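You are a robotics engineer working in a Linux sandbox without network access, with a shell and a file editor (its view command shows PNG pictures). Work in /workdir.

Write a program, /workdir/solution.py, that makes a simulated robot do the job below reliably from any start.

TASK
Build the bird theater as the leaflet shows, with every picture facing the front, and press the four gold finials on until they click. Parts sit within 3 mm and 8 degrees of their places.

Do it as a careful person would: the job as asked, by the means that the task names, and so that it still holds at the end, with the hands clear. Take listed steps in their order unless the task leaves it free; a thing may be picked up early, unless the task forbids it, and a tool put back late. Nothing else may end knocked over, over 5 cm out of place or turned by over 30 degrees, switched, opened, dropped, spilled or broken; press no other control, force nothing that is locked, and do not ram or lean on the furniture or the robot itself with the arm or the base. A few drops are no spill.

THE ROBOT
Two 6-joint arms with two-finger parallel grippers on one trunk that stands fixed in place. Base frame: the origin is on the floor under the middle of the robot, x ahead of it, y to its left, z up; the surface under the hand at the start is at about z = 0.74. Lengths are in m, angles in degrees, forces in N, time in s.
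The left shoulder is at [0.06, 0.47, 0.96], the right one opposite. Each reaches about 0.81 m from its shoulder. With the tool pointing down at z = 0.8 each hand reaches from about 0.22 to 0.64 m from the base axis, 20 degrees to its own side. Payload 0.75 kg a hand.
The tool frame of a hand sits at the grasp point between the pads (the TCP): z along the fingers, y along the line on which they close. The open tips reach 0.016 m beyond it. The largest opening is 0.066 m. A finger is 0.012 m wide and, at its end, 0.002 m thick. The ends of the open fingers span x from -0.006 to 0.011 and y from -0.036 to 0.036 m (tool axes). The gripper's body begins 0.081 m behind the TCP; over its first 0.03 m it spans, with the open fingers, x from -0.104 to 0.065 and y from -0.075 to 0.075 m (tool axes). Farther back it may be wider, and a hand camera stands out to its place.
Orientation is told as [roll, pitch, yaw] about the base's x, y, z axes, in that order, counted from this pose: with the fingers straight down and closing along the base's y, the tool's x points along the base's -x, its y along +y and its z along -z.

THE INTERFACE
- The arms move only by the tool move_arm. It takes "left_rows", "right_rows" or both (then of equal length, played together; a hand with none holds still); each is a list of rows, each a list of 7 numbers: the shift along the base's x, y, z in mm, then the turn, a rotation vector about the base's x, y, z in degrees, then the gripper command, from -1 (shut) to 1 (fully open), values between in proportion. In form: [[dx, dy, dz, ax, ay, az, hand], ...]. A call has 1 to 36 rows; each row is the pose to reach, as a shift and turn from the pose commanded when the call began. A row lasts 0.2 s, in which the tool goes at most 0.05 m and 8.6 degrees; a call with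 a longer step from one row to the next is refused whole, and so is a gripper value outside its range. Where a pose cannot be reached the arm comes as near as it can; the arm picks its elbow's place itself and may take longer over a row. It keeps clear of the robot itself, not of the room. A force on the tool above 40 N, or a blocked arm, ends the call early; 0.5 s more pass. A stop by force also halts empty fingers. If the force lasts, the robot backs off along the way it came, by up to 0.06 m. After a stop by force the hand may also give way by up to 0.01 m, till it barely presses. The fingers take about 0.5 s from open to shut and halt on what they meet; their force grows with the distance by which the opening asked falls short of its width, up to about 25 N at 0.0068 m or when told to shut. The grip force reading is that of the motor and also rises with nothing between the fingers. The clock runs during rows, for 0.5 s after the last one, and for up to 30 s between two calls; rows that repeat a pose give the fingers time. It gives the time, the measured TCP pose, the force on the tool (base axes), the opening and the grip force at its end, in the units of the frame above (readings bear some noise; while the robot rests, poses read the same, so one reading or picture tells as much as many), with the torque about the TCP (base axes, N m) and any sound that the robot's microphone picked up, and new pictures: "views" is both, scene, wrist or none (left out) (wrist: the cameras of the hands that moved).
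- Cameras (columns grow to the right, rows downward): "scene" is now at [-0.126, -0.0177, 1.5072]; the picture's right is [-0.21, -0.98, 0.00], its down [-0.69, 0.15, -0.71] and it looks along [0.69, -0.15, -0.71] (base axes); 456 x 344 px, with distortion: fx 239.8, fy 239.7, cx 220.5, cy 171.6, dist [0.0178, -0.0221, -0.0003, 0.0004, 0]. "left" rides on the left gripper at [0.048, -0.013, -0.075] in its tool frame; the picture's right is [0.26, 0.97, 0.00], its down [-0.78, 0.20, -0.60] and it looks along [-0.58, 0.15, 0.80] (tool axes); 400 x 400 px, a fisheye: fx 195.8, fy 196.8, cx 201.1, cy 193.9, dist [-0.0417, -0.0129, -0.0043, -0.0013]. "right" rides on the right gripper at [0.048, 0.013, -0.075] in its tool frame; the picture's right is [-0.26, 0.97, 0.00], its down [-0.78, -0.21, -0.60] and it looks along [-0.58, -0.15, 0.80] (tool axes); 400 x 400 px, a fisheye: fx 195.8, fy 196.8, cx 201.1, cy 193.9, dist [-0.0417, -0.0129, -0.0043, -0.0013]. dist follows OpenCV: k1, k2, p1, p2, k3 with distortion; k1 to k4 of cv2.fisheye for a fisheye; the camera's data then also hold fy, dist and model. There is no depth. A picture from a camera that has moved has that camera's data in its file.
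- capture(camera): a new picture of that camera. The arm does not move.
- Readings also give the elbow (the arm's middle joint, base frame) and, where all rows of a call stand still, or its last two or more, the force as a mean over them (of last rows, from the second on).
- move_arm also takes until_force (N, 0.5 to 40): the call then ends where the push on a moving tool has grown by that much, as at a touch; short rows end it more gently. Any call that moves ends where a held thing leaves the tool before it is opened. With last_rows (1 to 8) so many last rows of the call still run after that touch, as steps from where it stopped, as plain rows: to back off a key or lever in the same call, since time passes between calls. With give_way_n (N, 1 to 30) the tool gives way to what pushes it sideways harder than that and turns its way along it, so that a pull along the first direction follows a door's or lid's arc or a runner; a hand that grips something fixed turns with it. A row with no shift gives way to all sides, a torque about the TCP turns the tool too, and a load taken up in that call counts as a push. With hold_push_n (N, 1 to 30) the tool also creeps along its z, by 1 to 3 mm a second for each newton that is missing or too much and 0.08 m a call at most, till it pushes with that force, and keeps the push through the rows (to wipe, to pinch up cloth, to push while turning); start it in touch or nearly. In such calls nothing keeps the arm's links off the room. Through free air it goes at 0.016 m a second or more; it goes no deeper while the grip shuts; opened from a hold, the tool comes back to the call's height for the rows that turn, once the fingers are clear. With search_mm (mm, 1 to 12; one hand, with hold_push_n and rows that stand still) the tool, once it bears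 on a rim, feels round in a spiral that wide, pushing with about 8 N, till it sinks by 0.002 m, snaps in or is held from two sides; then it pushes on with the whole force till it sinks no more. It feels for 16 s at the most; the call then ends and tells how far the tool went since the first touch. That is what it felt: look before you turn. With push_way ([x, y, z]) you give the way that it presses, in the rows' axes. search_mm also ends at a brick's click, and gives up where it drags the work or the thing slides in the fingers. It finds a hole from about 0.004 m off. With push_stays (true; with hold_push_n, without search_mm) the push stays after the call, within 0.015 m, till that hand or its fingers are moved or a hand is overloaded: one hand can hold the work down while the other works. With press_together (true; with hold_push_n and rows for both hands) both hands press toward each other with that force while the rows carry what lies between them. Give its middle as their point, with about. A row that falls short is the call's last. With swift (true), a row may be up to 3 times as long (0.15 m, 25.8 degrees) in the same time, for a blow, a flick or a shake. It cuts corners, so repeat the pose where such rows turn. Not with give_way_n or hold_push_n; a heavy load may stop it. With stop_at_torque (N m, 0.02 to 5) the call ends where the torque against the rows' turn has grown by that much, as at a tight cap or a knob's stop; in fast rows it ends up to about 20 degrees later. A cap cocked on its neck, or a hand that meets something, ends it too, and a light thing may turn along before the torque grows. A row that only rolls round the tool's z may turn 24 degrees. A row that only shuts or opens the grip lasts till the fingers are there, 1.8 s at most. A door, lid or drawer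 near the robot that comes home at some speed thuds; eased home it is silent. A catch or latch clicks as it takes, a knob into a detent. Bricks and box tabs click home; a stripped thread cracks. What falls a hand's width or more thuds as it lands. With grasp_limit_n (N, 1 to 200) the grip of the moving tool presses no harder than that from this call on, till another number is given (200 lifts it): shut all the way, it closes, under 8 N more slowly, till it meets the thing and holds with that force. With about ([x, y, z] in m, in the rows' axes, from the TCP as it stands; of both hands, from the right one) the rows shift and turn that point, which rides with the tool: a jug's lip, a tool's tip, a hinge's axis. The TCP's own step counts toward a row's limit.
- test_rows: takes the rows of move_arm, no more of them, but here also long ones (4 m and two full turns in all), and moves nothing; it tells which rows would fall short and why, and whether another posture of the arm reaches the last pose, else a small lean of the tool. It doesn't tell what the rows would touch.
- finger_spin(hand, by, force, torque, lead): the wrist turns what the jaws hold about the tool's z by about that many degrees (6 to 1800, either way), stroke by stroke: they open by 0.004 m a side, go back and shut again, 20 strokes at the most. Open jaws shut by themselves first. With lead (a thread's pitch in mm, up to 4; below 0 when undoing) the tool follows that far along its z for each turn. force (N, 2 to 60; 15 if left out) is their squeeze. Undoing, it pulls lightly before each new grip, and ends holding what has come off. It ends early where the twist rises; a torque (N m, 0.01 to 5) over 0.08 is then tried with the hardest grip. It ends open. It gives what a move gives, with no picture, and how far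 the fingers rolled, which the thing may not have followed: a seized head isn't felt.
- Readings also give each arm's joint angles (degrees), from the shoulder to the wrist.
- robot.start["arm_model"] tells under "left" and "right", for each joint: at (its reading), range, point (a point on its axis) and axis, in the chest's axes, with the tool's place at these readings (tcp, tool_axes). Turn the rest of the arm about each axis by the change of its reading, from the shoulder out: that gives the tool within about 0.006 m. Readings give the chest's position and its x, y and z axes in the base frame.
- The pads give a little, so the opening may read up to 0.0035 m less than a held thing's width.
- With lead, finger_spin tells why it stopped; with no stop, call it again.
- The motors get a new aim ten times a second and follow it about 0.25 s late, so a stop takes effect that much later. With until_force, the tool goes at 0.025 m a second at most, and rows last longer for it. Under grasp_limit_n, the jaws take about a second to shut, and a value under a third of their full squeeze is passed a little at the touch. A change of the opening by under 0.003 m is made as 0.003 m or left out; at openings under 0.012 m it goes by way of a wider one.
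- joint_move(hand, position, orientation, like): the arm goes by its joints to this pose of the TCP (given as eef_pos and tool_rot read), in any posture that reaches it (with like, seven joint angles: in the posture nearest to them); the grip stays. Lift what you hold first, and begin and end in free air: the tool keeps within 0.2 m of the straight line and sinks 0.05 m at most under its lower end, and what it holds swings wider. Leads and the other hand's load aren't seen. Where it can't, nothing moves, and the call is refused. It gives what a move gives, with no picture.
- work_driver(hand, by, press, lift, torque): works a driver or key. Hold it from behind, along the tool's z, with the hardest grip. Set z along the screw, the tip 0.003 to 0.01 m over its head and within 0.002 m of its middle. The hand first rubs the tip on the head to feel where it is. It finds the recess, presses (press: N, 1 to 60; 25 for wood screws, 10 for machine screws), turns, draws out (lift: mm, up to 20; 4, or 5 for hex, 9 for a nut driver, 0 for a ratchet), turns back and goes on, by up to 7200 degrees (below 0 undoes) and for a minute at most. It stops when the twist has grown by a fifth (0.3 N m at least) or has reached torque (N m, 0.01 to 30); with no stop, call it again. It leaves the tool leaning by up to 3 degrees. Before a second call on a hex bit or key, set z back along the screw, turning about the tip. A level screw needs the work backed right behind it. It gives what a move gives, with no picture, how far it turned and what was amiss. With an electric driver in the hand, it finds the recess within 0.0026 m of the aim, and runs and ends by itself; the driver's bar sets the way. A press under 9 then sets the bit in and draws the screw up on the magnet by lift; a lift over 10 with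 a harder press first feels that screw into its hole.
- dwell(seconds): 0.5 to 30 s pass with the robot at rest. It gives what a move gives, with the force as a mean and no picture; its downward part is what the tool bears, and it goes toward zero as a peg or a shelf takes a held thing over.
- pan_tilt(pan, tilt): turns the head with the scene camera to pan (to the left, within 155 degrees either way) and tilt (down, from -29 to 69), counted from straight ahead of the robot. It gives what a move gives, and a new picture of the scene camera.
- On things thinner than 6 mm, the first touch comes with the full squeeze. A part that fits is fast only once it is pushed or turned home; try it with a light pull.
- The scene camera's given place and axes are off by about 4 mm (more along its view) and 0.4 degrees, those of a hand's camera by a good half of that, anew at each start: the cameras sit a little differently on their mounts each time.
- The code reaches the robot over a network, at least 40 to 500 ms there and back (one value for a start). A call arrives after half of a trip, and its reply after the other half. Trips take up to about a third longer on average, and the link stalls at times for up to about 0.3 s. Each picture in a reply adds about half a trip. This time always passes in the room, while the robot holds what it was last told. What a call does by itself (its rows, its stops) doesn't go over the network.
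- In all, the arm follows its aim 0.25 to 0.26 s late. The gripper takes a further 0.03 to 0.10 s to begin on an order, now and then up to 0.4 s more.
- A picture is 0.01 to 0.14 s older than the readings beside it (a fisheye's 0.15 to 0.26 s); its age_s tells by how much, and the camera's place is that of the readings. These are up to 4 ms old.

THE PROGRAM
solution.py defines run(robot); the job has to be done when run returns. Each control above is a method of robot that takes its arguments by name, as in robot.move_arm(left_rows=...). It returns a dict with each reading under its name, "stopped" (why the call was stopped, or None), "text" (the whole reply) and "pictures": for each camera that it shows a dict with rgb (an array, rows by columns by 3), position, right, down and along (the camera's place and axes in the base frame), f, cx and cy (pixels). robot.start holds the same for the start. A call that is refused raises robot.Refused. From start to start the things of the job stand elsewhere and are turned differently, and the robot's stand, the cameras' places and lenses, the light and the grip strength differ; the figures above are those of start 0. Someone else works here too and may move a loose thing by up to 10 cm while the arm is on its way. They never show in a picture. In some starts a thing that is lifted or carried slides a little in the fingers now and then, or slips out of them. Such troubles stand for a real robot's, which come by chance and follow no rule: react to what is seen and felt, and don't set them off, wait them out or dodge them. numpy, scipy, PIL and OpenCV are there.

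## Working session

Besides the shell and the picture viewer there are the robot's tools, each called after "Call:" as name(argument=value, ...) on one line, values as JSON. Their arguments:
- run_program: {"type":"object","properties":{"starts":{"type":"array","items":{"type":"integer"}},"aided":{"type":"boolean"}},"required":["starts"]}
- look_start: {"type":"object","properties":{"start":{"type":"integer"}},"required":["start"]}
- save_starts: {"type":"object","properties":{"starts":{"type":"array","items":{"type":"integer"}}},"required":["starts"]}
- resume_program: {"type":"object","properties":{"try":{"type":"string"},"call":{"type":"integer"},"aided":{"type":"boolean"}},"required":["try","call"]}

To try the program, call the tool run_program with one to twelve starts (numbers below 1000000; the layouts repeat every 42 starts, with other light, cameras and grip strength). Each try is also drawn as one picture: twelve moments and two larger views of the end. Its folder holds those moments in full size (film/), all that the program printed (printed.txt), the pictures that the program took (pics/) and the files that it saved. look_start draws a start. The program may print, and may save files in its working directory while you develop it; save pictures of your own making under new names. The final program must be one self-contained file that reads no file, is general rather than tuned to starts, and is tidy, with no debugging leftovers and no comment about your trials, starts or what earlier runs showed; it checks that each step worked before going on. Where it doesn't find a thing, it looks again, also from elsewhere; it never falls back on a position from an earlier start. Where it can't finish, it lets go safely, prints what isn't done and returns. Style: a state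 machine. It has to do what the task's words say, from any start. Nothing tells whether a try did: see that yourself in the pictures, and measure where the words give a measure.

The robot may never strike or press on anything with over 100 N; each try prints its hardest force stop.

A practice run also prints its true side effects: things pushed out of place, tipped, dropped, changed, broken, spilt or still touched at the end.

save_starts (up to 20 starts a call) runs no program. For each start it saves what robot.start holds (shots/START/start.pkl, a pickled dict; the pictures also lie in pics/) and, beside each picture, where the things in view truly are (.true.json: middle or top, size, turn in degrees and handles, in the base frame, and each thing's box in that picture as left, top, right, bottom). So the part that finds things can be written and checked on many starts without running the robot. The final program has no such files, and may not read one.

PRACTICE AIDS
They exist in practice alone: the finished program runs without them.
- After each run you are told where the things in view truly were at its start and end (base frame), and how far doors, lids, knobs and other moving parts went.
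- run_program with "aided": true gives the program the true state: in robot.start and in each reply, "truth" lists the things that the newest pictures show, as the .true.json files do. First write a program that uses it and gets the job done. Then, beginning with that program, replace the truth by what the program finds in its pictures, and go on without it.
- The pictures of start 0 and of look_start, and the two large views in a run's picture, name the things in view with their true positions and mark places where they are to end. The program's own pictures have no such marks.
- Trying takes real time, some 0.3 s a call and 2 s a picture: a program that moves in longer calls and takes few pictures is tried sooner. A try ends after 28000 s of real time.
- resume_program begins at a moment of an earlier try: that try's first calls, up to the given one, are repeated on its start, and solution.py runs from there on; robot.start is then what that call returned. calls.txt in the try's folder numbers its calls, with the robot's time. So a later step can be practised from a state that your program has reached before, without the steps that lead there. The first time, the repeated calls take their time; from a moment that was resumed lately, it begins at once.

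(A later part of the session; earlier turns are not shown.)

```bash
cd /workdir/runs && d=$(ls -d */ | tail -1); cat $d/printed.txt | head; cut -c1-230 $d/out.txt | head -90
```

```text
[2 6s]   look head jump 10.6mm 0.16deg 0.1s board:369/0.54 floor:43/0.64
[2 6s]   look head jump 2.0mm 0.05deg 0.1s board:312/0.68 floor:43/0.67 sky:19/0.53 green:37/0.78 yellow:41/0.78 brown:44/0.77 red:39/0.79 robin:9/0.83 rightW:46/0.65 leftW:36/0.64 roof:70/0.81
[4 11s] fingers True [ 51.93 -13.48 -77.93]
[4 11s]   look left jump 3.3mm 6.52deg 0.3s board:290/0.70 floor:56/0.61 sky:15/0.32 green:96/0.80 yellow:16/0.79 brown:107/0.76 red:98/0.74 leftW:132/0.54
[5 11s] fingers True [ 48.66  13.25 -75.77]
[5 11s]   look right jump 6.2mm 1.80deg 0.3s board:308/0.75 floor:50/0.80 red:17/0.67 robin:22/0.82 flower:22/0.72 fern:13/0.85 rightW:144/0.65 roof:172/0.83
[7 18s] fingers True [ 51.96 -13.68 -78.09]
[7 18s]   look left jump 1.9mm 0.07deg 0.2s board:379/0.71 floor:86/0.66 sky:15/0.75 green:128/0.80 yellow:41/0.76 brown:114/0.71 red:52/0.55 robin:9/0.85 rightW:65/0.36 leftW:227/0.84 roof:64/0.84
[8 18s] fingers True [ 48.64  13.24 -75.96]
[8 18s]   look right jump 1.1mm 0.24deg 0.1s board:341/0.73 floor:114/0.68 sky:15/0.66 green:33/0.82 yellow:43/0.77 brown:12/0.75 red:19/0.68 robin:18/0.83 flower:17/0.67 fern:12/0.86 rightW:216/0.64 leftW:22/0.81 roof:263/0.83
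[10 23s]   look left jump 1.2mm 0.59deg 0.2s board:533/0.67 floor:129/0.66 sky:22/0.62 green:135/0.78 yellow:113/0.74 brown:155/0.61 red:97/0.75 rightW:11/0.75 leftW:159/0.81 roof:55/0.83
[11 23s]   look right jump 0.9mm 0.21deg 0.1s board:401/0.68 floor:219/0.70 sky:28/0.62 green:16/0.83 yellow:35/0.77 robin:30/0.77 flower:32/0.70 fern:11/0.75 leftW:20/0.76 roof:275/0.83
[13 28s]   look left jump 0.8mm 0.22deg 0.1s board:442/0.71 floor:35/0.69 sky:14/0.60 green:102/0.75 brown:137/0.60 red:103/0.73 leftW:104/0.65
[14 28s]   look right jump 0.8mm 0.20deg 0.1s board:474/0.78 floor:59/0.76 red:29/0.72 robin:28/0.74 flower:33/0.75 fern:26/0.83 rightW:128/0.64 roof:140/0.82
[14 28s] left [-1.23  0.27 -0.12  4.39  0.05  2.45] [0.39 0.46 0.39 0.13 0.12 0.24] [-0.32 -1.76  2.47  0.12 -0.06 -0.11] [ 51.99 -13.87 -77.89]
[14 28s] right [-0.38  0.07 -0.25  1.2   1.65  0.09] [0.39 0.44 0.37 0.14 0.13 0.23] [ 2.08  1.39  0.47 -0.04 -0.04 -0.03] [ 48.7   13.32 -75.88]
[14 28s] board [493.52 -78.76 749.95  -0.01  -0.    -0.2 ] [(array([495., -80., 807.]), -90.0, 0)]
[14 28s] SNAP surveyed
[16 35s]   look left jump 0.5mm 0.03deg 0.2s board:468/0.69 floor:99/0.65 green:134/0.82 yellow:50/0.72 brown:203/0.71 red:76/0.55 robin:9/0.79 rightW:52/0.38 leftW:206/0.83 roof:44/0.84
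[17 35s]   look right jump 0.1mm 0.05deg 0.2s board:382/0.71 floor:108/0.70 sky:12/0.67 green:16/0.84 yellow:37/0.76 brown:18/0.77 red:22/0.78 robin:26/0.84 flower:30/0.75 fern:21/0.82 rightW:86/0.40 leftW:16/0.78 roof:272/0.82
[19 40s]   look left jump 0.4mm 0.07deg 0.2s board:531/0.63 floor:68/0.67 green:101/0.79 yellow:37/0.69 brown:401/0.57 red:101/0.59 robin:9/0.78 rightW:10/0.37 leftW:56/0.80 roof:30/0.82
[20 40s]   look right jump 0.4mm 0.15deg 0.2s board:445/0.72 floor:117/0.72 sky:9/0.67 yellow:30/0.76 red:15/0.72 robin:52/0.81 flower:68/0.62 fern:46/0.75 roof:252/0.78
[22 45s]   CLEAR left things -5@2 hands 99@0 of 18
[22 45s]   CLEAR right things -6@2 hands 99@0 of 18
[23 51s] slid [-0.37  0.1   0.    0.    0.   -0.09] [[0.3, -0.8, -1.0], [3.0, 2.9, -2.8]]
[26 56s]   look left jump 3.1mm 0.45deg 0.3s board:457/0.51 floor:99/0.63 green:139/0.75 yellow:47/0.65 brown:206/0.26 red:88/0.03 robin:10/0.69 rightW:50/0.29 leftW:185/0.81 roof:50/0.83
[27 56s]   look right jump 1.5mm 0.41deg 0.2s board:381/0.61 floor:118/0.68 sky:13/0.59 green:16/0.83 yellow:36/0.75 brown:16/0.63 red:22/0.48 robin:28/0.84 flower:27/0.76 fern:23/0.82 rightW:99/0.43 leftW:17/0.74 roof:274/0.83
[27 56s] board [ 399.27 -109.85  749.81    0.04   -0.12    0.32] [(array([ 402., -112.,  806.]), -90.0, 1)]
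[27 56s] SNAP slid
[29 64s]   look left jump 2.5mm 0.27deg 0.1s board:295/0.72 floor:228/0.61 sky:22/0.44 green:24/0.72 yellow:49/0.62 brown:40/0.45 red:101/0.39 robin:36/0.71 flower:24/0.72 fern:15/0.65 rightW:55/0.74 roof:62/0.79
[30 64s]   look right jump 0.3mm 0.08deg 0.2s board:300/0.66 floor:82/0.73 green:15/0.83 yellow:36/0.74 brown:10/0.63 red:15/0.27 robin:31/0.83 flower:31/0.76 fern:26/0.76 rightW:60/0.30 roof:286/0.83
[32 68s]   look right jump 0.1mm 0.09deg 0.2s board:318/0.66 floor:76/0.75 green:12/0.76 yellow:35/0.69 brown:15/0.64 red:23/0.58 robin:40/0.80 flower:46/0.68 fern:34/0.76 roof:312/0.82
[35 75s] settle 0.6379789046431695
[36 77s] opening 2.4
[36 77s] in hand [-0.31 -0.1   0.09  0.25 -0.17 -0.08]
[37 77s]   look right jump 0.1mm 0.04deg 0.1s board:227/0.59 flower:20/0.71 fern:43/0.78 roof:300/0.81
[39 80s]   look right jump 0.4mm 0.10deg 0.1s board:215/0.59 flower:30/0.69 fern:28/0.75 rightW:34/0.03 roof:315/0.83
[40 80s]   look left jump 0.4mm 0.06deg 0.1s board:317/0.72 floor:232/0.61 sky:20/0.48 green:25/0.73 yellow:51/0.68 brown:35/0.40 red:115/0.40 robin:37/0.76 flower:24/0.68 fern:18/0.73 rightW:47/0.64 roof:56/0.80
[42 87s]   look right jump 0.5mm 0.14deg 0.1s board:164/0.57 floor:226/0.63 red:38/0.33 flower:27/0.65 roof:39/0.73
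[43 87s]   look left jump 0.2mm 0.03deg 0.2s board:378/0.63 floor:235/0.60 sky:20/0.48 green:24/0.73 yellow:49/0.70 brown:39/0.46 red:125/0.42 robin:37/0.75 flower:36/0.58 fern:19/0.78 rightW:87/0.69 roof:58/0.80
[43 87s] in hand [-0.15  0.24 -0.18  0.11  0.92  0.58] [0.23 0.43 0.51 0.71 0.45 1.08]
[45 91s]   look right jump 0.4mm 0.08deg 0.1s board:137/0.53 floor:220/0.70 red:31/0.21 flower:26/0.64
[46 91s]   look left jump 0.1mm 0.01deg 0.1s board:377/0.63 floor:234/0.61 sky:19/0.49 green:24/0.73 yellow:49/0.69 brown:36/0.46 red:117/0.43 robin:37/0.76 flower:34/0.73 fern:18/0.80 rightW:89/0.69 roof:59/0.78
[46 91s] in hand [-0.2   0.28 -0.2   0.16  0.79  0.55] [0.2  0.38 0.43 0.63 0.4  1.01]
[46 91s] SNAP hover
```

```bash
cd /workdir; ls dev dev/src runs; wc -l dev/src/*.py
```

```text
dev:
e1.py
e2.py
e3.py
e4.py
e5.py
e6.py
e7.py
e8.py
harness.py
kin.py
kit0.py
kit1.py
lib.py
mk
src
t1.py
t2.py
t3.py
t4.py
t5.py
t6.py
t7.py
t8.py
usual.py
vis.py
viz.py
xlib.py

dev/src:
10_geometry.py
20_drawing.py
30_kit.py
40_belief.py
45_search.py
50_arm.py
60_skills.py

runs:
004_start1
005_start0
006_start22
007_start21
008_start21
009_start21
010_start15
011_start21
011_start22
012_start22
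013_start0
  126 dev/src/10_geometry.py
  231 dev/src/20_drawing.py
  113 dev/src/30_kit.py
  131 dev/src/40_belief.py
  101 dev/src/45_search.py
  290 dev/src/50_arm.py
   97 dev/src/60_skills.py
 1089 total
```

```bash
cd /workdir/dev; cat src/10_geometry.py src/20_drawing.py
```

```text
"""Builds the bird theater.

Every picture is compared with a drawing of the kit. One Kalman filter turns the offsets between
drawn and seen edges into the poses of the parts and into the errors of the arms and cameras. A
state machine works through the leaflet on top of that. Lengths are in mm.
"""
import itertools

import cv2
import numpy as np
from scipy.spatial import ConvexHull
from scipy.spatial.transform import Rotation

# ---------------------------------------------------------------------------------------------
# Poses: 4 x 4 matrices. A twist is a shift followed by a rotation vector.
# ---------------------------------------------------------------------------------------------
X, Y, Z = np.eye(3)
DEG = np.pi / 180


def pose(rotation=np.eye(3), place=(0, 0, 0)):
    T = np.eye(4)
    T[:3, :3], T[:3, 3] = rotation, place
    return T


def shift(x=0.0, y=0.0, z=0.0):
    return pose(place=(x, y, z))


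def turn(axis, degrees):
    return pose(cv2.Rodrigues(np.asarray(axis, float) * degrees * DEG)[0])


def inv(T):
    return pose(T[:3, :3].T, -T[:3, :3].T @ T[:3, 3])


def apply(T, points):
    return np.asarray(points) @ T[:3, :3].T + T[:3, 3]


def exp(twist):
    return pose(cv2.Rodrigues(np.array(twist[3:], float))[0], twist[:3])


def log(T):
    return np.r_[T[:3, 3], Rotation.from_matrix(T[:3, :3]).as_rotvec()]


def adjoint(T):
    A = np.zeros((6, 6))
    A[:3, :3] = A[3:, 3:] = T[:3, :3]
    A[:3, 3:] = np.cross(T[:3, 3], T[:3, :3].T).T
    return A


def difference(start, end):
    """The shift and the turn, both in the outer frame's axes, that lead from one pose to another."""
    return np.r_[end[:3, 3] - start[:3, 3], log(end @ inv(start))[3:]]


def displaced(T, change):
    return pose(exp(change)[:3, :3] @ T[:3, :3], T[:3, 3] + change[:3])


def heading(T):
    return np.arctan2(T[1, 0], T[0, 0]) / DEG


def spread(mm, degrees):
    """Standard deviations of a pose; each argument is one number or one for each axis."""
    return np.r_[np.ones(3) * mm, np.ones(3) * degrees * DEG]


norm = np.linalg.norm

# ---------------------------------------------------------------------------------------------
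# Arm kinematics, counted from the shoulder
# ---------------------------------------------------------------------------------------------
SHOULDER = {'left': shift(60, 470, 960), 'right': shift(60, -470, 960)}
JOINT_SIGNS = {'left': np.array([-1, 1, 1, -1, 1, -1]), 'right': np.ones(6)}
JOINT_RANGE = np.array([[-170, -100, 5, -170, -100, -170], [170, 68, 172, 170, 122, 170]]) * DEG
UPPER_ARM, FOREARM, WRIST_TO_TCP = np.array([59.5, 0, 300]), 300, 199.7
LINKS = [(Z, shift()), (Y, shift()), (Y, shift(*UPPER_ARM) @ turn(Y, -90)),
         (X, shift(FOREARM)), (Y, shift()), (X, shift())]
FLANGE = shift(WRIST_TO_TCP) @ turn(Y, 90)
MASSES = {1: (0.8, UPPER_ARM / 2), 2: (0.75, X * FOREARM / 2), 5: (0.9, X * 80)}


def forward(q):
    """The tool's pose, the twist of each joint and the weight's torque on it (N m)."""
    T, twists, load = np.eye(4), np.zeros((6, 6)), np.zeros(6)
    for j, (axis, link) in enumerate(LINKS):
        T = T @ link @ turn(axis, q[j] / DEG)
        w = T[:3, :3] @ axis
        twists[:, j] = np.r_[np.cross(T[:3, 3], w), w]
        if j in MASSES:
            mass, middle = MASSES[j]
            rise = twists[2] + np.cross(twists[3:].T, apply(T, middle))[:, 2]
            load -= mass * 9.81e-3 * rise
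    return T @ FLANGE, twists, load


def inverse(T, near):
    """The joint angles nearest to the given ones that reach a pose, or None."""
    flange = T @ inv(FLANGE)
    x, y, z = flange[:3, 3]
    upper, crank = norm(UPPER_ARM), np.arctan2(UPPER_ARM[0], UPPER_ARM[2])
    cosine = (x * x + y * y + z * z - upper ** 2 - FOREARM ** 2) / (2 * upper * FOREARM)
    if abs(cosine) > 1:
        return None
    bend = np.arccos(cosine)
    q1, q3 = np.arctan2(y, x), bend + crank
    q2 = np.arctan2(np.hypot(x, y), z) - np.arctan2(FOREARM * np.sin(bend), upper + FOREARM * cosine) - crank
    M = inv(turn(Z, q1 / DEG) @ turn(Y, (q2 + q3) / DEG - 90)) @ flange
    options = [np.array([q1, q2, q3, np.arctan2(s * M[1, 0], -s * M[2, 0]), s * np.arccos(np.clip(M[0, 0], -1, 1)),
                         np.arctan2(s * M[0, 1], s * M[0, 2])]) for s in (1, -1)]
    return min(options, key=lambda q: np.abs(q - near).sum())


def tool_jacobian(T, twists):
    """How the joints shift the TCP and turn the tool, in the shoulder's axes."""
    return adjoint(shift(*-T[:3, 3])) @ twists


# ---------------------------------------------------------------------------------------------
# Drawing what a camera should see
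# ---------------------------------------------------------------------------------------------
class Lens:
    """Projection of one camera, with its pixels' rays sorted into square tiles."""
    TILE = 8

    def __init__(self, picture):
        self.focal = np.array([picture['f'], picture['fy']])
        self.middle = np.array([picture['cx'], picture['cy']])
        self.dist = np.array(picture['dist'], float)
        self.fisheye = picture['model'] == 'fisheye'
        self.height, self.width = picture['rgb'].shape[:2]
        self.tiles = {fine: self.tiled_rays(fine) for fine in (1, 2)}

    def bulge(self, angle):
        return np.polyval(np.r_[self.dist[::-1], 1], angle * angle)

    def project(self, points):
        if self.fisheye:
            radius = np.maximum(norm(points[..., :2], axis=-1, keepdims=True), 1e-9)
            angle = np.minimum(np.arctan2(radius, points[..., 2:]), 1.4)
            return self.middle + self.focal * points[..., :2] * angle * self.bulge(angle) / radius
        k1, k2, p1, p2, k3 = self.dist
        flat = np.clip(points[..., :2] / np.maximum(points[..., 2:], 1e-3), -1.3, 1.3)
        u = (flat * flat).sum(-1, keepdims=True)
        scale = 1 + u * (k1 + u * (k2 + u * k3)) + 2 * (flat @ [p2, p1])[..., None]
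        return self.middle + self.focal * (flat * scale + u * [p2, p1])

    def rays(self, pixels):
        seen = (np.asarray(pixels, float) - self.middle) / self.focal
        if self.fisheye:
            radius = np.maximum(norm(seen, axis=-1, keepdims=True), 1e-9)
            angle = bent = np.minimum(radius, 1.1)
            for _ in range(8):
                angle = bent / self.bulge(angle)
            return np.concatenate([seen / radius * np.sin(angle), np.cos(angle)], -1)
        rays = np.concatenate([seen, np.ones_like(seen[..., :1])], -1)
        for _ in range(6):
            rays[..., :2] += seen - (self.project(rays) - self.middle) / self.focal
        return rays / norm(rays, axis=-1, keepdims=True)

    def slope(self, points, normals):
        """How far each point's pixel goes along its normal for each part of a twist."""
        pixels = self.project(points)
        moved = np.stack([((self.project(points + 0.01 * axis) - pixels) * normals).sum(1) for axis in (X, Y, Z)], 1)
        return np.hstack([moved, np.cross(points, moved)]) / 0.01

    def tiled_rays(self, fine):
        n, rows, columns = self.TILE * fine, self.height // self.TILE, self.width // self.TILE
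        pixels = (np.stack(np.meshgrid(np.arange(columns * n), np.arange(rows * n)), -1) + 0.5) / fine - 0.5
        rays = self.rays(pixels).reshape(rows, n, columns, n, 3).transpose(4, 0, 2, 1, 3).reshape(3, -1, n * n)
        middles = rays.mean(2)
        return rays.astype(np.float32), (middles / norm(middles, axis=0)).astype(np.float32)

    def untile(self, values, fine):
        n = self.TILE * fine
        return values.reshape(self.height // self.TILE, -1, n, n).transpose(0, 2, 1, 3).reshape(self.height * fine, -1)


class Solid:
    """A coloured convex solid. faces: (normal, colour) pairs; keep: tells which points are not cut away."""

    def __init__(self, corners, colour, faces=(), keep=None):
        hull = ConvexHull(np.asarray(corners, float))
        planes = hull.equations[np.unique(hull.equations.round(4) + 0.0, axis=0, return_index=True)[1]]
        self.corners, self.triangles = hull.points, hull.points[hull.simplices]
        self.normals, self.offsets, self.keep = planes[:, :3], -planes[:, 3], keep
        self.middle = self.corners.mean(0)
        self.radius = norm(self.corners - self.middle, axis=1).max()
        self.colours = np.tile(np.array(colour, float), (len(planes), 1))
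        for normal, shade in faces:
            self.colours[self.normals @ normal > 0.9] = shade

    def distance(self, points):
        return (points @ self.normals.T - self.offsets).max(-1)

    def surface(self, pitch):
        """Points about a pitch apart on the solid's faces."""
        points = []
        for triangle in self.triangles:
            n = int(norm(triangle - np.roll(triangle, 1, 0), axis=1).max() / pitch) + 1
            points.append(np.array([(i, j, n - i - j) for i in range(n + 1) for j in range(n + 1 - i)]) @ triangle / n)
        points = np.vstack(points)
        return points[np.unique(np.floor(points / pitch), axis=0, return_index=True)[1]]


def box(xs, ys, zs, colour, top=None, **more):
    more.setdefault('faces', [] if top is None else [(Z, top)])
    return Solid(list(itertools.product(xs, ys, zs)), colour, **more)


def lathe(x, y, profile, colour, sides=12, **more):
    """A solid turned about an upright axis; profile: (radius, height) pairs."""
    grow = 2 / (1 + np.cos(np.pi / sides))
    return Solid([(x + grow * r * np.cos(a), y + grow * r * np.sin(a), z)
                  for r, z in profile for a in np.arange(sides) * 2 * np.pi / sides], colour, **more)


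def cast(rays, normals, room):
    """For rays from the origin at the solid normals . x <= room: nearness, the same per front face, and hits."""
    nearness = (normals / room[:, None]).astype(np.float32) @ rays
    fronts = nearness[room < 0]
    entry = fronts.min(0)
    return entry, fronts, entry > nearness[room >= 0].max(0, initial=0)


def draw(lens, camera, things, fine=1):
    """Colour, inverse distance and index of the thing at each pixel. things: (solids, pose) pairs."""
    rays, middles = lens.tiles[fine]
    nearest, face = np.zeros(rays.shape[1:], np.float32), np.zeros(rays.shape[1:], np.int32)
    colours, owners = [np.array([TABLE])], [-1]
    tile_angle, per_tile = 0.92 * lens.TILE / lens.focal[0], rays.shape[2]
    for index, (solids, T) in enumerate(things):
        to_camera, eye = camera[:3, :3].T @ T[:3, :3], apply(inv(T), camera[:3, 3])
        for solid in solids:
            room, normals = solid.offsets - solid.normals @ eye + 1e-6, solid.normals @ to_camera.T
            wider = room + tile_angle * (norm(solid.middle - eye) + solid.radius)
            if room.min() >= 0:
                continue
            tiles = np.flatnonzero(cast(middles, normals, wider)[2]) if wider.min() < 0 else np.arange(len(nearest))
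            if not len(tiles):
                continue
            some = rays[:, tiles].reshape(3, -1)
            entry, fronts, hit = cast(some, normals, room)
            hit = np.flatnonzero(hit & (entry > nearest[tiles].ravel()))
            if solid.keep:
                hit = hit[solid.keep((some[:, hit] / entry[hit]).T @ to_camera + eye)]
            at = tiles[hit // per_tile], hit % per_tile
            nearest[at], face[at] = entry[hit], len(owners) + fronts[:, hit].argmin(0)
            upward = solid.normals[room < 0] @ T[2, :3]
            colours.append(solid.colours[room < 0] * (0.72 + 0.28 * upward[:, None]))
            owners += [index] * len(upward)
    face = lens.untile(face, fine)
    rgb = cv2.resize(np.vstack(colours).astype(np.float32)[face], (lens.width, lens.height), interpolation=cv2.INTER_AREA)
    return rgb, lens.untile(nearest, fine)[::fine, ::fine], np.array(owners)[face[::fine, ::fine]]


# ---------------------------------------------------------------------------------------------
# Matching a drawing's edges with a picture
# ---------------------------------------------------------------------------------------------
OPPONENT = np.array([[1 / 3, 1 / 3, 1 / 3], [0.9, -0.9, 0], [0.45, 0.45, -0.9]], np.float32)


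def sample(image, pixels, mode=cv2.INTER_LINEAR):
    flat = pixels.reshape(len(pixels), -1, 2).astype(np.float32)
    values = cv2.remap(image.astype(np.float32), flat[..., 0], flat[..., 1], mode, borderMode=cv2.BORDER_REPLICATE)
    return values.reshape(pixels.shape[:-1] + image.shape[2:])


def along(pixels, normals, steps):
    return pixels[:, None] + np.asarray(steps)[:, None] * normals[:, None]


def summit(before, here, after):
    """Where the parabola through three values has its top, counted from the middle one."""
    return np.clip(0.5 * (before - after) / np.minimum(before - 2 * here + after, -1e-6), -0.5, 0.5)


def free_of_robot(rgb):
    """The pixels that show neither the black robot nor the dark rim of a fisheye picture."""
    soft = cv2.GaussianBlur(rgb, (0, 0), 1.2)
    dark = ((soft.max(2) < 52) & (np.ptp(soft, axis=2) < 12)).astype(np.uint8)
    _, labels, stats, _ = cv2.connectedComponentsWithStats(cv2.morphologyEx(dark, cv2.MORPH_OPEN, np.ones((5, 5))))
    large = (labels > 0) & (stats[labels, cv2.CC_STAT_AREA] > 1200)
    return cv2.dilate(large.astype(np.uint8), np.ones((3, 3))) == 0


def balanced(rgb, drawn, usable):
    """The picture with the drawing's brightness and colour cast."""
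    if usable.sum() < 200:
        return rgb
    return (rgb / np.median((rgb[usable][::7] + 1) / (drawn[usable][::7] + 1), axis=0)).astype(np.float32)


def find_edges(image, usable):
    """Pixels and normals of evenly spaced points on the straight edges of a drawing."""
    gx, gy = cv2.Sobel(image, -1, 1, 0) / 8, cv2.Sobel(image, -1, 0, 1) / 8
    xx, yy, xy = [cv2.GaussianBlur(t.sum(2), (0, 0), 0.8) for t in (gx * gx, gy * gy, gx * gy)]
    strength = np.sqrt((gx * gx + gy * gy).sum(2))
    v, u = np.nonzero((strength > 3.5) & (np.hypot(xx - yy, 2 * xy) > 0.75 * (xx + yy)) & usable)
    angle = 0.5 * np.arctan2(2 * xy[v, u], (xx - yy)[v, u])
    pixels, normals = np.stack([u, v], 1).astype(float), np.stack([np.cos(angle), np.sin(angle)], 1)
    if not 0 < len(pixels) < 32000:
        return pixels[:0], normals[:0]
    before, here, after = sample(strength, along(pixels, normals, (-1, 0, 1))).T
    ridge = np.flatnonzero((here >= before) & (here > after))
    ridge = ridge[np.unique(v[ridge] // 3 * 1000 + u[ridge] // 3, return_index=True)[1]]
    return (pixels + normals * summit(before, here, after)[:, None])[ridge], normals[ridge]


class Edges:
    """Edge points of a drawing, each with the shifts along its normal at which the picture looks alike."""

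    def __init__(self, lens, rgb, usable, drawing, reach, blur):
        drawn, nearness, owners = drawing
        usable = cv2.erode(usable.astype(np.uint8), np.ones((5, 5))) > 0
        wanted = cv2.GaussianBlur(drawn @ OPPONENT.T, (0, 0), np.hypot(blur, 1))
        seen = cv2.GaussianBlur(balanced(rgb, drawn, usable & (owners >= 0)) @ OPPONENT.T, (0, 0), blur)
        self.pixels, self.normals = pixels, normals = find_edges(wanted, usable)
        if not len(pixels):
            return
        sides, each = along(pixels, normals, (-1.2, 1.2)), np.arange(len(pixels))
        near = sample(nearness, sides, cv2.INTER_NEAREST)
        self.owners = sample(owners, sides, cv2.INTER_NEAREST)[each, near.argmax(1)].astype(int)
        self.points = lens.rays(pixels) / np.maximum(near.max(1), 3e-4)[:, None]

        def profile(image, length):
            line = along(pixels, normals, np.arange(-length - 0.5, length + 1))
            aside = normals[:, None, ::-1] * [1.2, -1.2]
            return np.diff(sum(sample(image, line + k * aside) for k in (-1, 0, 1)), axis=1) / 3

        half = max(3, round(2.2 * np.hypot(blur, 1)))
        window = np.sqrt(np.hanning(2 * half + 5)[2:-2])
        a = profile(wanted, half) * window[:, None]
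        b = np.lib.stride_tricks.sliding_window_view(profile(seen, half + reach), 2 * half + 1, axis=1) * window
        ab, aa, bb = np.einsum('ntc,ndct->nd', a, b), (a * a).sum((1, 2))[:, None], (b * b).sum((2, 3)) + 6
        alike = np.clip(ab / np.sqrt(aa * bb), 0, 1) ** 4 * 2 * np.sqrt(aa * bb) / (aa + bb)
        response, steps = ab / bb ** 0.25, np.arange(1 - reach, reach)
        before, here, after = response[:, :-2], response[:, 1:-1], response[:, 2:]
        peaks = (here >= before) & (here > after) & (sample(usable, along(pixels, normals, steps)) > 0.9)
        self.shifts, self.alike = steps + summit(before, here, after), alike[:, 1:-1] * peaks
        self.contrast = np.minimum(np.sqrt(aa[:, 0]) / 25, 1)

    def choose(self, expected, width):
        """For each point the likeliest shift near the expected one, and the trust in it."""
        weights = self.alike * np.exp(-0.5 * ((self.shifts - expected[:, None]) / width[:, None]) ** 2)
        best = np.arange(len(weights)), weights.argmax(1)
        return self.shifts[best], weights[best] / (weights.sum(1) + 0.15)
```

```bash
cd /workdir/dev; cat src/30_kit.py src/40_belief.py
```

```text
# ---------------------------------------------------------------------------------------------
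# The kit. The board's frame lies on its top under the middle of the floor; a part's frame lies
# in the middle of its underside, turned as in the finished theater.
# ---------------------------------------------------------------------------------------------
TABLE, TAN, WALNUT = (165, 170, 168), (190, 165, 128), (165, 122, 95)
BOARD_TOP = 750
CORNERS = [(1, 1), (-1, 1), (1, -1), (-1, -1)]
FLOOR_TOP, POST_TOP, WALL_TOP, ROOF_TOP, STAND_SEAT, SLOT_SEAT = 14, 115, 100, 104, 4, 2
POST_X, POST_Y = 55, 67
FINIAL_RADIUS, FINIAL_LENGTH = 8.25, 22
RACK = (-110, -195)
RACK_SLOTS = [(-110, -134), (-110, -194), (-110, -254)]
STANDS = [(95, 165), (35, 300), (-10, 165), (-90, 300), (-115, 165)]
SLOTS = {'robin': (10.5, -12), 'flower': (-10.5, 26), 'fern': (-31.5, -30)}
GROOVES = {'sky card': 42, 'green card': 21, 'yellow card': 0, 'brown card': -21, 'red card': -42}
WALLS = {'right wall': shift(0, -POST_Y, FLOOR_TOP), 'left wall': shift(0, POST_Y, FLOOR_TOP) @ turn(Z, 180)}
FINIALS = ['finial 1', 'finial 2', 'finial 3', 'finial 4']
CARD_BACK = (200, 188, 165)


def both(half, middle=0.0):
    return middle - half, middle + half


def board_solids():
    solids = [box(both(150), both(370), (-10, 0), (140, 110, 70), TAN),
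              box(both(13, RACK[0]), both(85, RACK[1]), (0, 14), (170, 135, 75), (250, 215, 155))]
    for x, y in STANDS:
        solids += [box(both(9, x), both(30, y), (0, 20), (150, 120, 65), (235, 205, 155)),
                   box(both(11.7, x), both(30, y), (0, STAND_SEAT), (150, 120, 65), (200, 175, 130))]
    for a, b in CORNERS:
        solids += [box((a * x, a * 76.5), (b * y, b * 90.5), (0, 6), (90, 55, 40), (140, 105, 88))
                   for x, y in ((68.5, 58.5), (44.5, 82.5))]
    return solids


def floor_solids():
    solids = [box(both(68), both(82), (0, FLOOR_TOP), (90, 55, 40), WALNUT)]
    solids += [lathe(a * POST_X, b * POST_Y, [(3, FLOOR_TOP), (3, POST_TOP - 4), (1, POST_TOP)], (235, 190, 120))
               for a, b in CORNERS]
    for (x, y), colour in zip(SLOTS.values(), [(255, 150, 75), (180, 135, 225), (135, 185, 90)]):
        solids.append(box(both(2, x), both(8.6, y), (FLOOR_TOP - 1, FLOOR_TOP + 0.02), (30, 18, 12)))
        solids += [lathe(x, dot, [(3.65, FLOOR_TOP - 1), (3.65, FLOOR_TOP + 0.05)], colour) for dot in both(13.5, y)]
    return solids


def wall_solids():
    pine = dict(colour=(205, 165, 100), faces=[(Z, (255, 222, 165))])
    solids = [box(both(63), (-7, 4), (0, 86), **pine)]
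    for left in np.arange(-63, 63, 21):
        solids.append(Solid([(x, y, z) for z, gap in ((0, 1.5), (79, 1.5), (86, 3.6)) for y in (4, 9)
                             for x in (left + gap * (left > -63), left + 21 - gap * (left < 42))], **pine))
    solids += [box(both(1.5, x), (4, 8), (0, 79), (50, 32, 12)) for x in GROOVES.values()]
    return solids + [lathe(x, 0, [(3.55, 85), (3.55, 86.02)], (60, 42, 18)) for x in both(POST_X)]


def card_solids(colour, window=None):
    def frame(points):
        return (np.abs((points[:, 1:] - (0, 43)) / window) ** 2.6).sum(1) > 1

    rim = np.minimum(np.array(colour) * 1.3 + 20, 255)
    return [box(both(1), both(62), (0, 85), colour, faces=[(X, CARD_BACK), (Z, rim)], keep=window and frame)]


def oval(y, z, half_width, half_height):
    return [(y + half_width * np.cos(a), z + half_height * np.sin(a)) for a in np.arange(16) * np.pi / 8]


def cutout_solids(stem_colour, stem_top, *figure):
    foot = [(stem_colour, itertools.product(both(8), (0, 12))), (stem_colour, itertools.product(both(5), (12, stem_top)))]
    return [Solid([(x, y, z) for y, z in outline for x in both(1.5)], colour, [(X, CARD_BACK)])
            for colour, outline in foot + list(figure)]


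def roof_solids():
    return [box(both(66), both(80), (0, 4), (30, 60, 65), (70, 125, 128)),
            box(both(44), both(54), (1, 4.02), (238, 232, 200)),
            box(both(8.5), both(22), (4, 22), (110, 70, 45), (150, 105, 80))
            ] + [lathe(a * POST_X, b * POST_Y, [(3.8, 1), (3.8, 4.02)], (100, 85, 65)) for a, b in CORNERS]


def finial_solids():
    dome = [(FINIAL_RADIUS * np.cos(a), 14 + 8 * np.sin(a)) for a in np.array([0, 25, 50, 78]) * DEG]
    return [lathe(0, 0, [(FINIAL_RADIUS, 0)] + dome, (240, 190, 75), sides=14),
            lathe(0, 0, [(3.5, -0.02), (3.5, 1)], (70, 45, 10), sides=8)]


SOLIDS = {
    'board': board_solids(), 'floor': floor_solids(), 'roof': roof_solids(),
    'sky card': card_solids((165, 190, 215)), 'green card': card_solids((75, 120, 60), (34, 23)),
    'yellow card': card_solids((185, 150, 45), (40, 26)), 'brown card': card_solids((120, 72, 42), (46.5, 27.5)),
    'red card': card_solids((130, 42, 42), (49.5, 31)),
    'robin': cutout_solids((85, 50, 25), 37, ((110, 60, 30), [(14, 34), (15, 36), (7, 50), (-2, 55), (-12, 48), (-8, 39)]),
                           ((130, 65, 30), oval(-8, 56, 6.3, 6.3))),
    'flower': cutout_solids((40, 60, 25), 28, ((85, 55, 115), oval(0, 39, 13.7, 13.7))),
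    'fern': cutout_solids((40, 60, 25), 20, ((55, 85, 35), oval(0, 33, 10, 16))),
    **dict.fromkeys(WALLS, wall_solids()), **dict.fromkeys(FINIALS, finial_solids())}

# The hand, in its tool frame. A finger's y counts from its pad.
BLACK = (20, 20, 20)
FINGERTIP = np.array([3.5, 0, 16.5])
FINGER_OUTLINE = np.array([[14.34, 13.3, -10], [8.92, 0.58, 17.95], [-0.87, 0.11, 16.73], [-15.66, 4.14, -25]])
FINGER_SECTIONS = [((-1, 9), (0, 1.5), 16.7), ((-10.5, 14.4), (2.5, 13.4), -10), ((-18, 19), (4, 21), -30),
                   ((-28, 29), (4, 27), -50), ((-24, 24), (4, 27), -81)]
FINGER = {s: [Solid([(x, s * y, z) for xs, ys, z in pair for x in xs for y in ys], BLACK)
              for pair in zip(FINGER_SECTIONS, FINGER_SECTIONS[1:])] for s in (1, -1)}
PALM = [box(both(28), both(76), (-110, -81), BLACK), box((-104, -28), both(32), (-140, -84), BLACK),
        box(both(34), both(34), (-230, -110), BLACK)]
CAMERA_HOUSING = box((43, 65), both(24), (-95, -71), BLACK)
FINGER_POINTS = np.vstack([solid.surface(4) for solid in FINGER[1]])
PALM_POINTS = np.vstack([solid.surface(6) for solid in PALM + [CAMERA_HOUSING]])


# ---------------------------------------------------------------------------------------------
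# What the robot believes about itself and the things
# ---------------------------------------------------------------------------------------------
class Unknown:
    """A vector or a pose that the filter estimates."""

    def __init__(self, belief, value, sigma):
        size = len(belief.cov)
        self.belief, self.span = belief, slice(size, size + 6)
        belief.cov = np.pad(belief.cov, (0, 6))
        belief.unknowns.append(self)
        self.reset(value, sigma)

    def reset(self, value, sigma):
        self.value = np.array(value, float)
        self.belief.cov[self.span] = self.belief.cov[:, self.span] = 0
        self.loosen(sigma)

    def loosen(self, sigma):
        self.belief.cov[self.span, self.span] += np.diag(np.square(sigma))

    def fade(self, keep, sigma):
        """Forgets a part of what is known about a vector that wanders about zero."""
        self.value *= keep
        self.belief.cov[self.span] *= keep
        self.belief.cov[:, self.span] *= keep
        self.loosen(sigma * np.sqrt(1 - keep ** 2))

    def nudge(self, step):
        self.value = self.value + step[self.span] if self.value.ndim == 1 else self.value @ exp(step[self.span])


class Body:
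    """A rigid thing whose pose is estimated relative to what carries it (None: the room)."""

    def __init__(self, belief, name, carrier, local, sigma):
        self.belief, self.name, self.carrier = belief, name, carrier
        self.local = Unknown(belief, local, sigma)

    def place(self, carrier, local, sigma):
        self.carrier = carrier
        self.local.reset(local, sigma)

    def locate(self):
        """The pose, and its twist for each entry of the filter's state."""
        T, slopes = self.carrier.locate() if self.carrier else (np.eye(4), np.zeros((6, len(self.belief.cov))))
        T = T @ self.local.value
        slopes[:, self.local.span] += adjoint(T)
        return T, slopes

    @property
    def pose(self):
        return (self.carrier.pose if self.carrier else np.eye(4)) @ self.local.value


class Belief:
    """A Kalman filter that is fed with the edges in pictures."""
    STAGES = [(24, 2.0, 1), (14, 1.5, 1), (7, 1.0, 1), (4, 0.6, 2)]     # reach, blur, fineness of the drawing
    MODEL_ERROR = np.diag(spread(0.1, 0.08) ** 2)

    def __init__(self):
        self.cov, self.unknowns = np.zeros((0, 0)), []

    def nudge(self, step):
        for unknown in self.unknowns:
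            unknown.nudge(step)

    def measure(self, slopes, misses, sigma):
        """An ordinary Kalman update."""
        crossed = self.cov @ slopes.T
        gain = crossed @ np.linalg.inv(slopes @ crossed + np.diag(np.square(sigma)))
        self.cov = self.cov - gain @ crossed.T
        self.cov = (self.cov + self.cov.T) / 2
        self.nudge(gain @ misses)

    def edges(self, lens, rgb, usable, camera, bodies, hands, stage):
        """The bodies' edge points, the slopes of their pixels by each body's twist, and those by the state."""
        reach, blur, fine = stage
        eye, eye_slopes = camera.locate()
        located = [body.locate() for body in bodies]
        things = [(SOLIDS[body.name], T) for body, (T, _) in zip(bodies, located)]
        drawing = draw(lens, eye, things + hands, fine)
        edges = Edges(lens, rgb, usable & (drawing[2] < len(bodies)), drawing, reach, blur)
        if not len(edges.pixels):
            return None
        edges.contrast *= (edges.owners >= 0) & (edges.owners < len(bodies))
        edges.owners = np.clip(edges.owners, 0, len(bodies) - 1)
        to_camera = np.array([adjoint(inv(eye) @ T) for T, _ in located])
        by_twist = np.einsum('ni,nij->nj', lens.slope(edges.points, edges.normals), to_camera[edges.owners])
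        return edges, by_twist, np.array([adjoint(inv(T)) @ (slopes - eye_slopes) for T, slopes in located])

    def observe(self, lens, rgb, camera, bodies, hands):
        """Fits the state to a picture. Gives for each body how much of its edges showed and the share that fitted."""
        usable, known, moved = free_of_robot(rgb), np.linalg.inv(self.cov), np.zeros(len(self.cov))
        index, report, information = 2, {body.name: (0, 0) for body in bodies}, known
        first = True
        while index < len(self.STAGES):
            found = self.edges(lens, rgb, usable, camera, bodies, hands, self.STAGES[index])
            if found is None:
                break
            edges, by_twist, by_state = found
            member = (edges.owners == np.arange(len(bodies))[:, None]) * edges.contrast
            twist_cov = (by_state @ self.cov @ by_state.transpose(0, 2, 1))[edges.owners]
            doubt = np.sqrt(np.einsum('ni,nij,nj->n', by_twist, twist_cov, by_twist))
            if first:
                first = False
                worst = (member @ doubt / (member.sum(1) + 5)).max()
                if worst > 2.5:
                    index = 0 if worst > 6 else 1
                    continue
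            reach, step = self.STAGES[index][0], np.zeros(len(moved))
            for width in np.geomspace(0.6 * reach, max(0.6, reach / 8), 7):
                expected = (by_twist * (by_state @ step)[edges.owners]).sum(1)
                shifts, trust = edges.choose(expected, np.minimum(width, 3 * doubt + 1))
                share = member @ trust / (member.sum(1) + 1e-6)
                weights = member * trust * np.clip(share[:, None] / 0.15 - 1, 0.02, 1) / (2 * width) ** 2
                stiffness = np.einsum('bn,ni,nj->bij', weights, by_twist, by_twist, optimize=True)
                soften = np.linalg.inv(np.eye(6) + stiffness @ self.MODEL_ERROR)
                stacked = by_state.reshape(-1, len(moved))
                information = known + stacked.T @ (soften @ stiffness @ by_state).reshape(stacked.shape)
                pull = stacked.T @ (soften @ (weights * shifts @ by_twist)[..., None]).ravel()
                step = np.linalg.solve(information, pull - known @ moved)
            self.nudge(step)
            moved += step
            report = {body.name: pair for body, pair in zip(bodies, zip(member.sum(1), share))}
            index += 1
        self.cov = np.linalg.inv(information)
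        self.cov = (self.cov + self.cov.T) / 2
        return report
```

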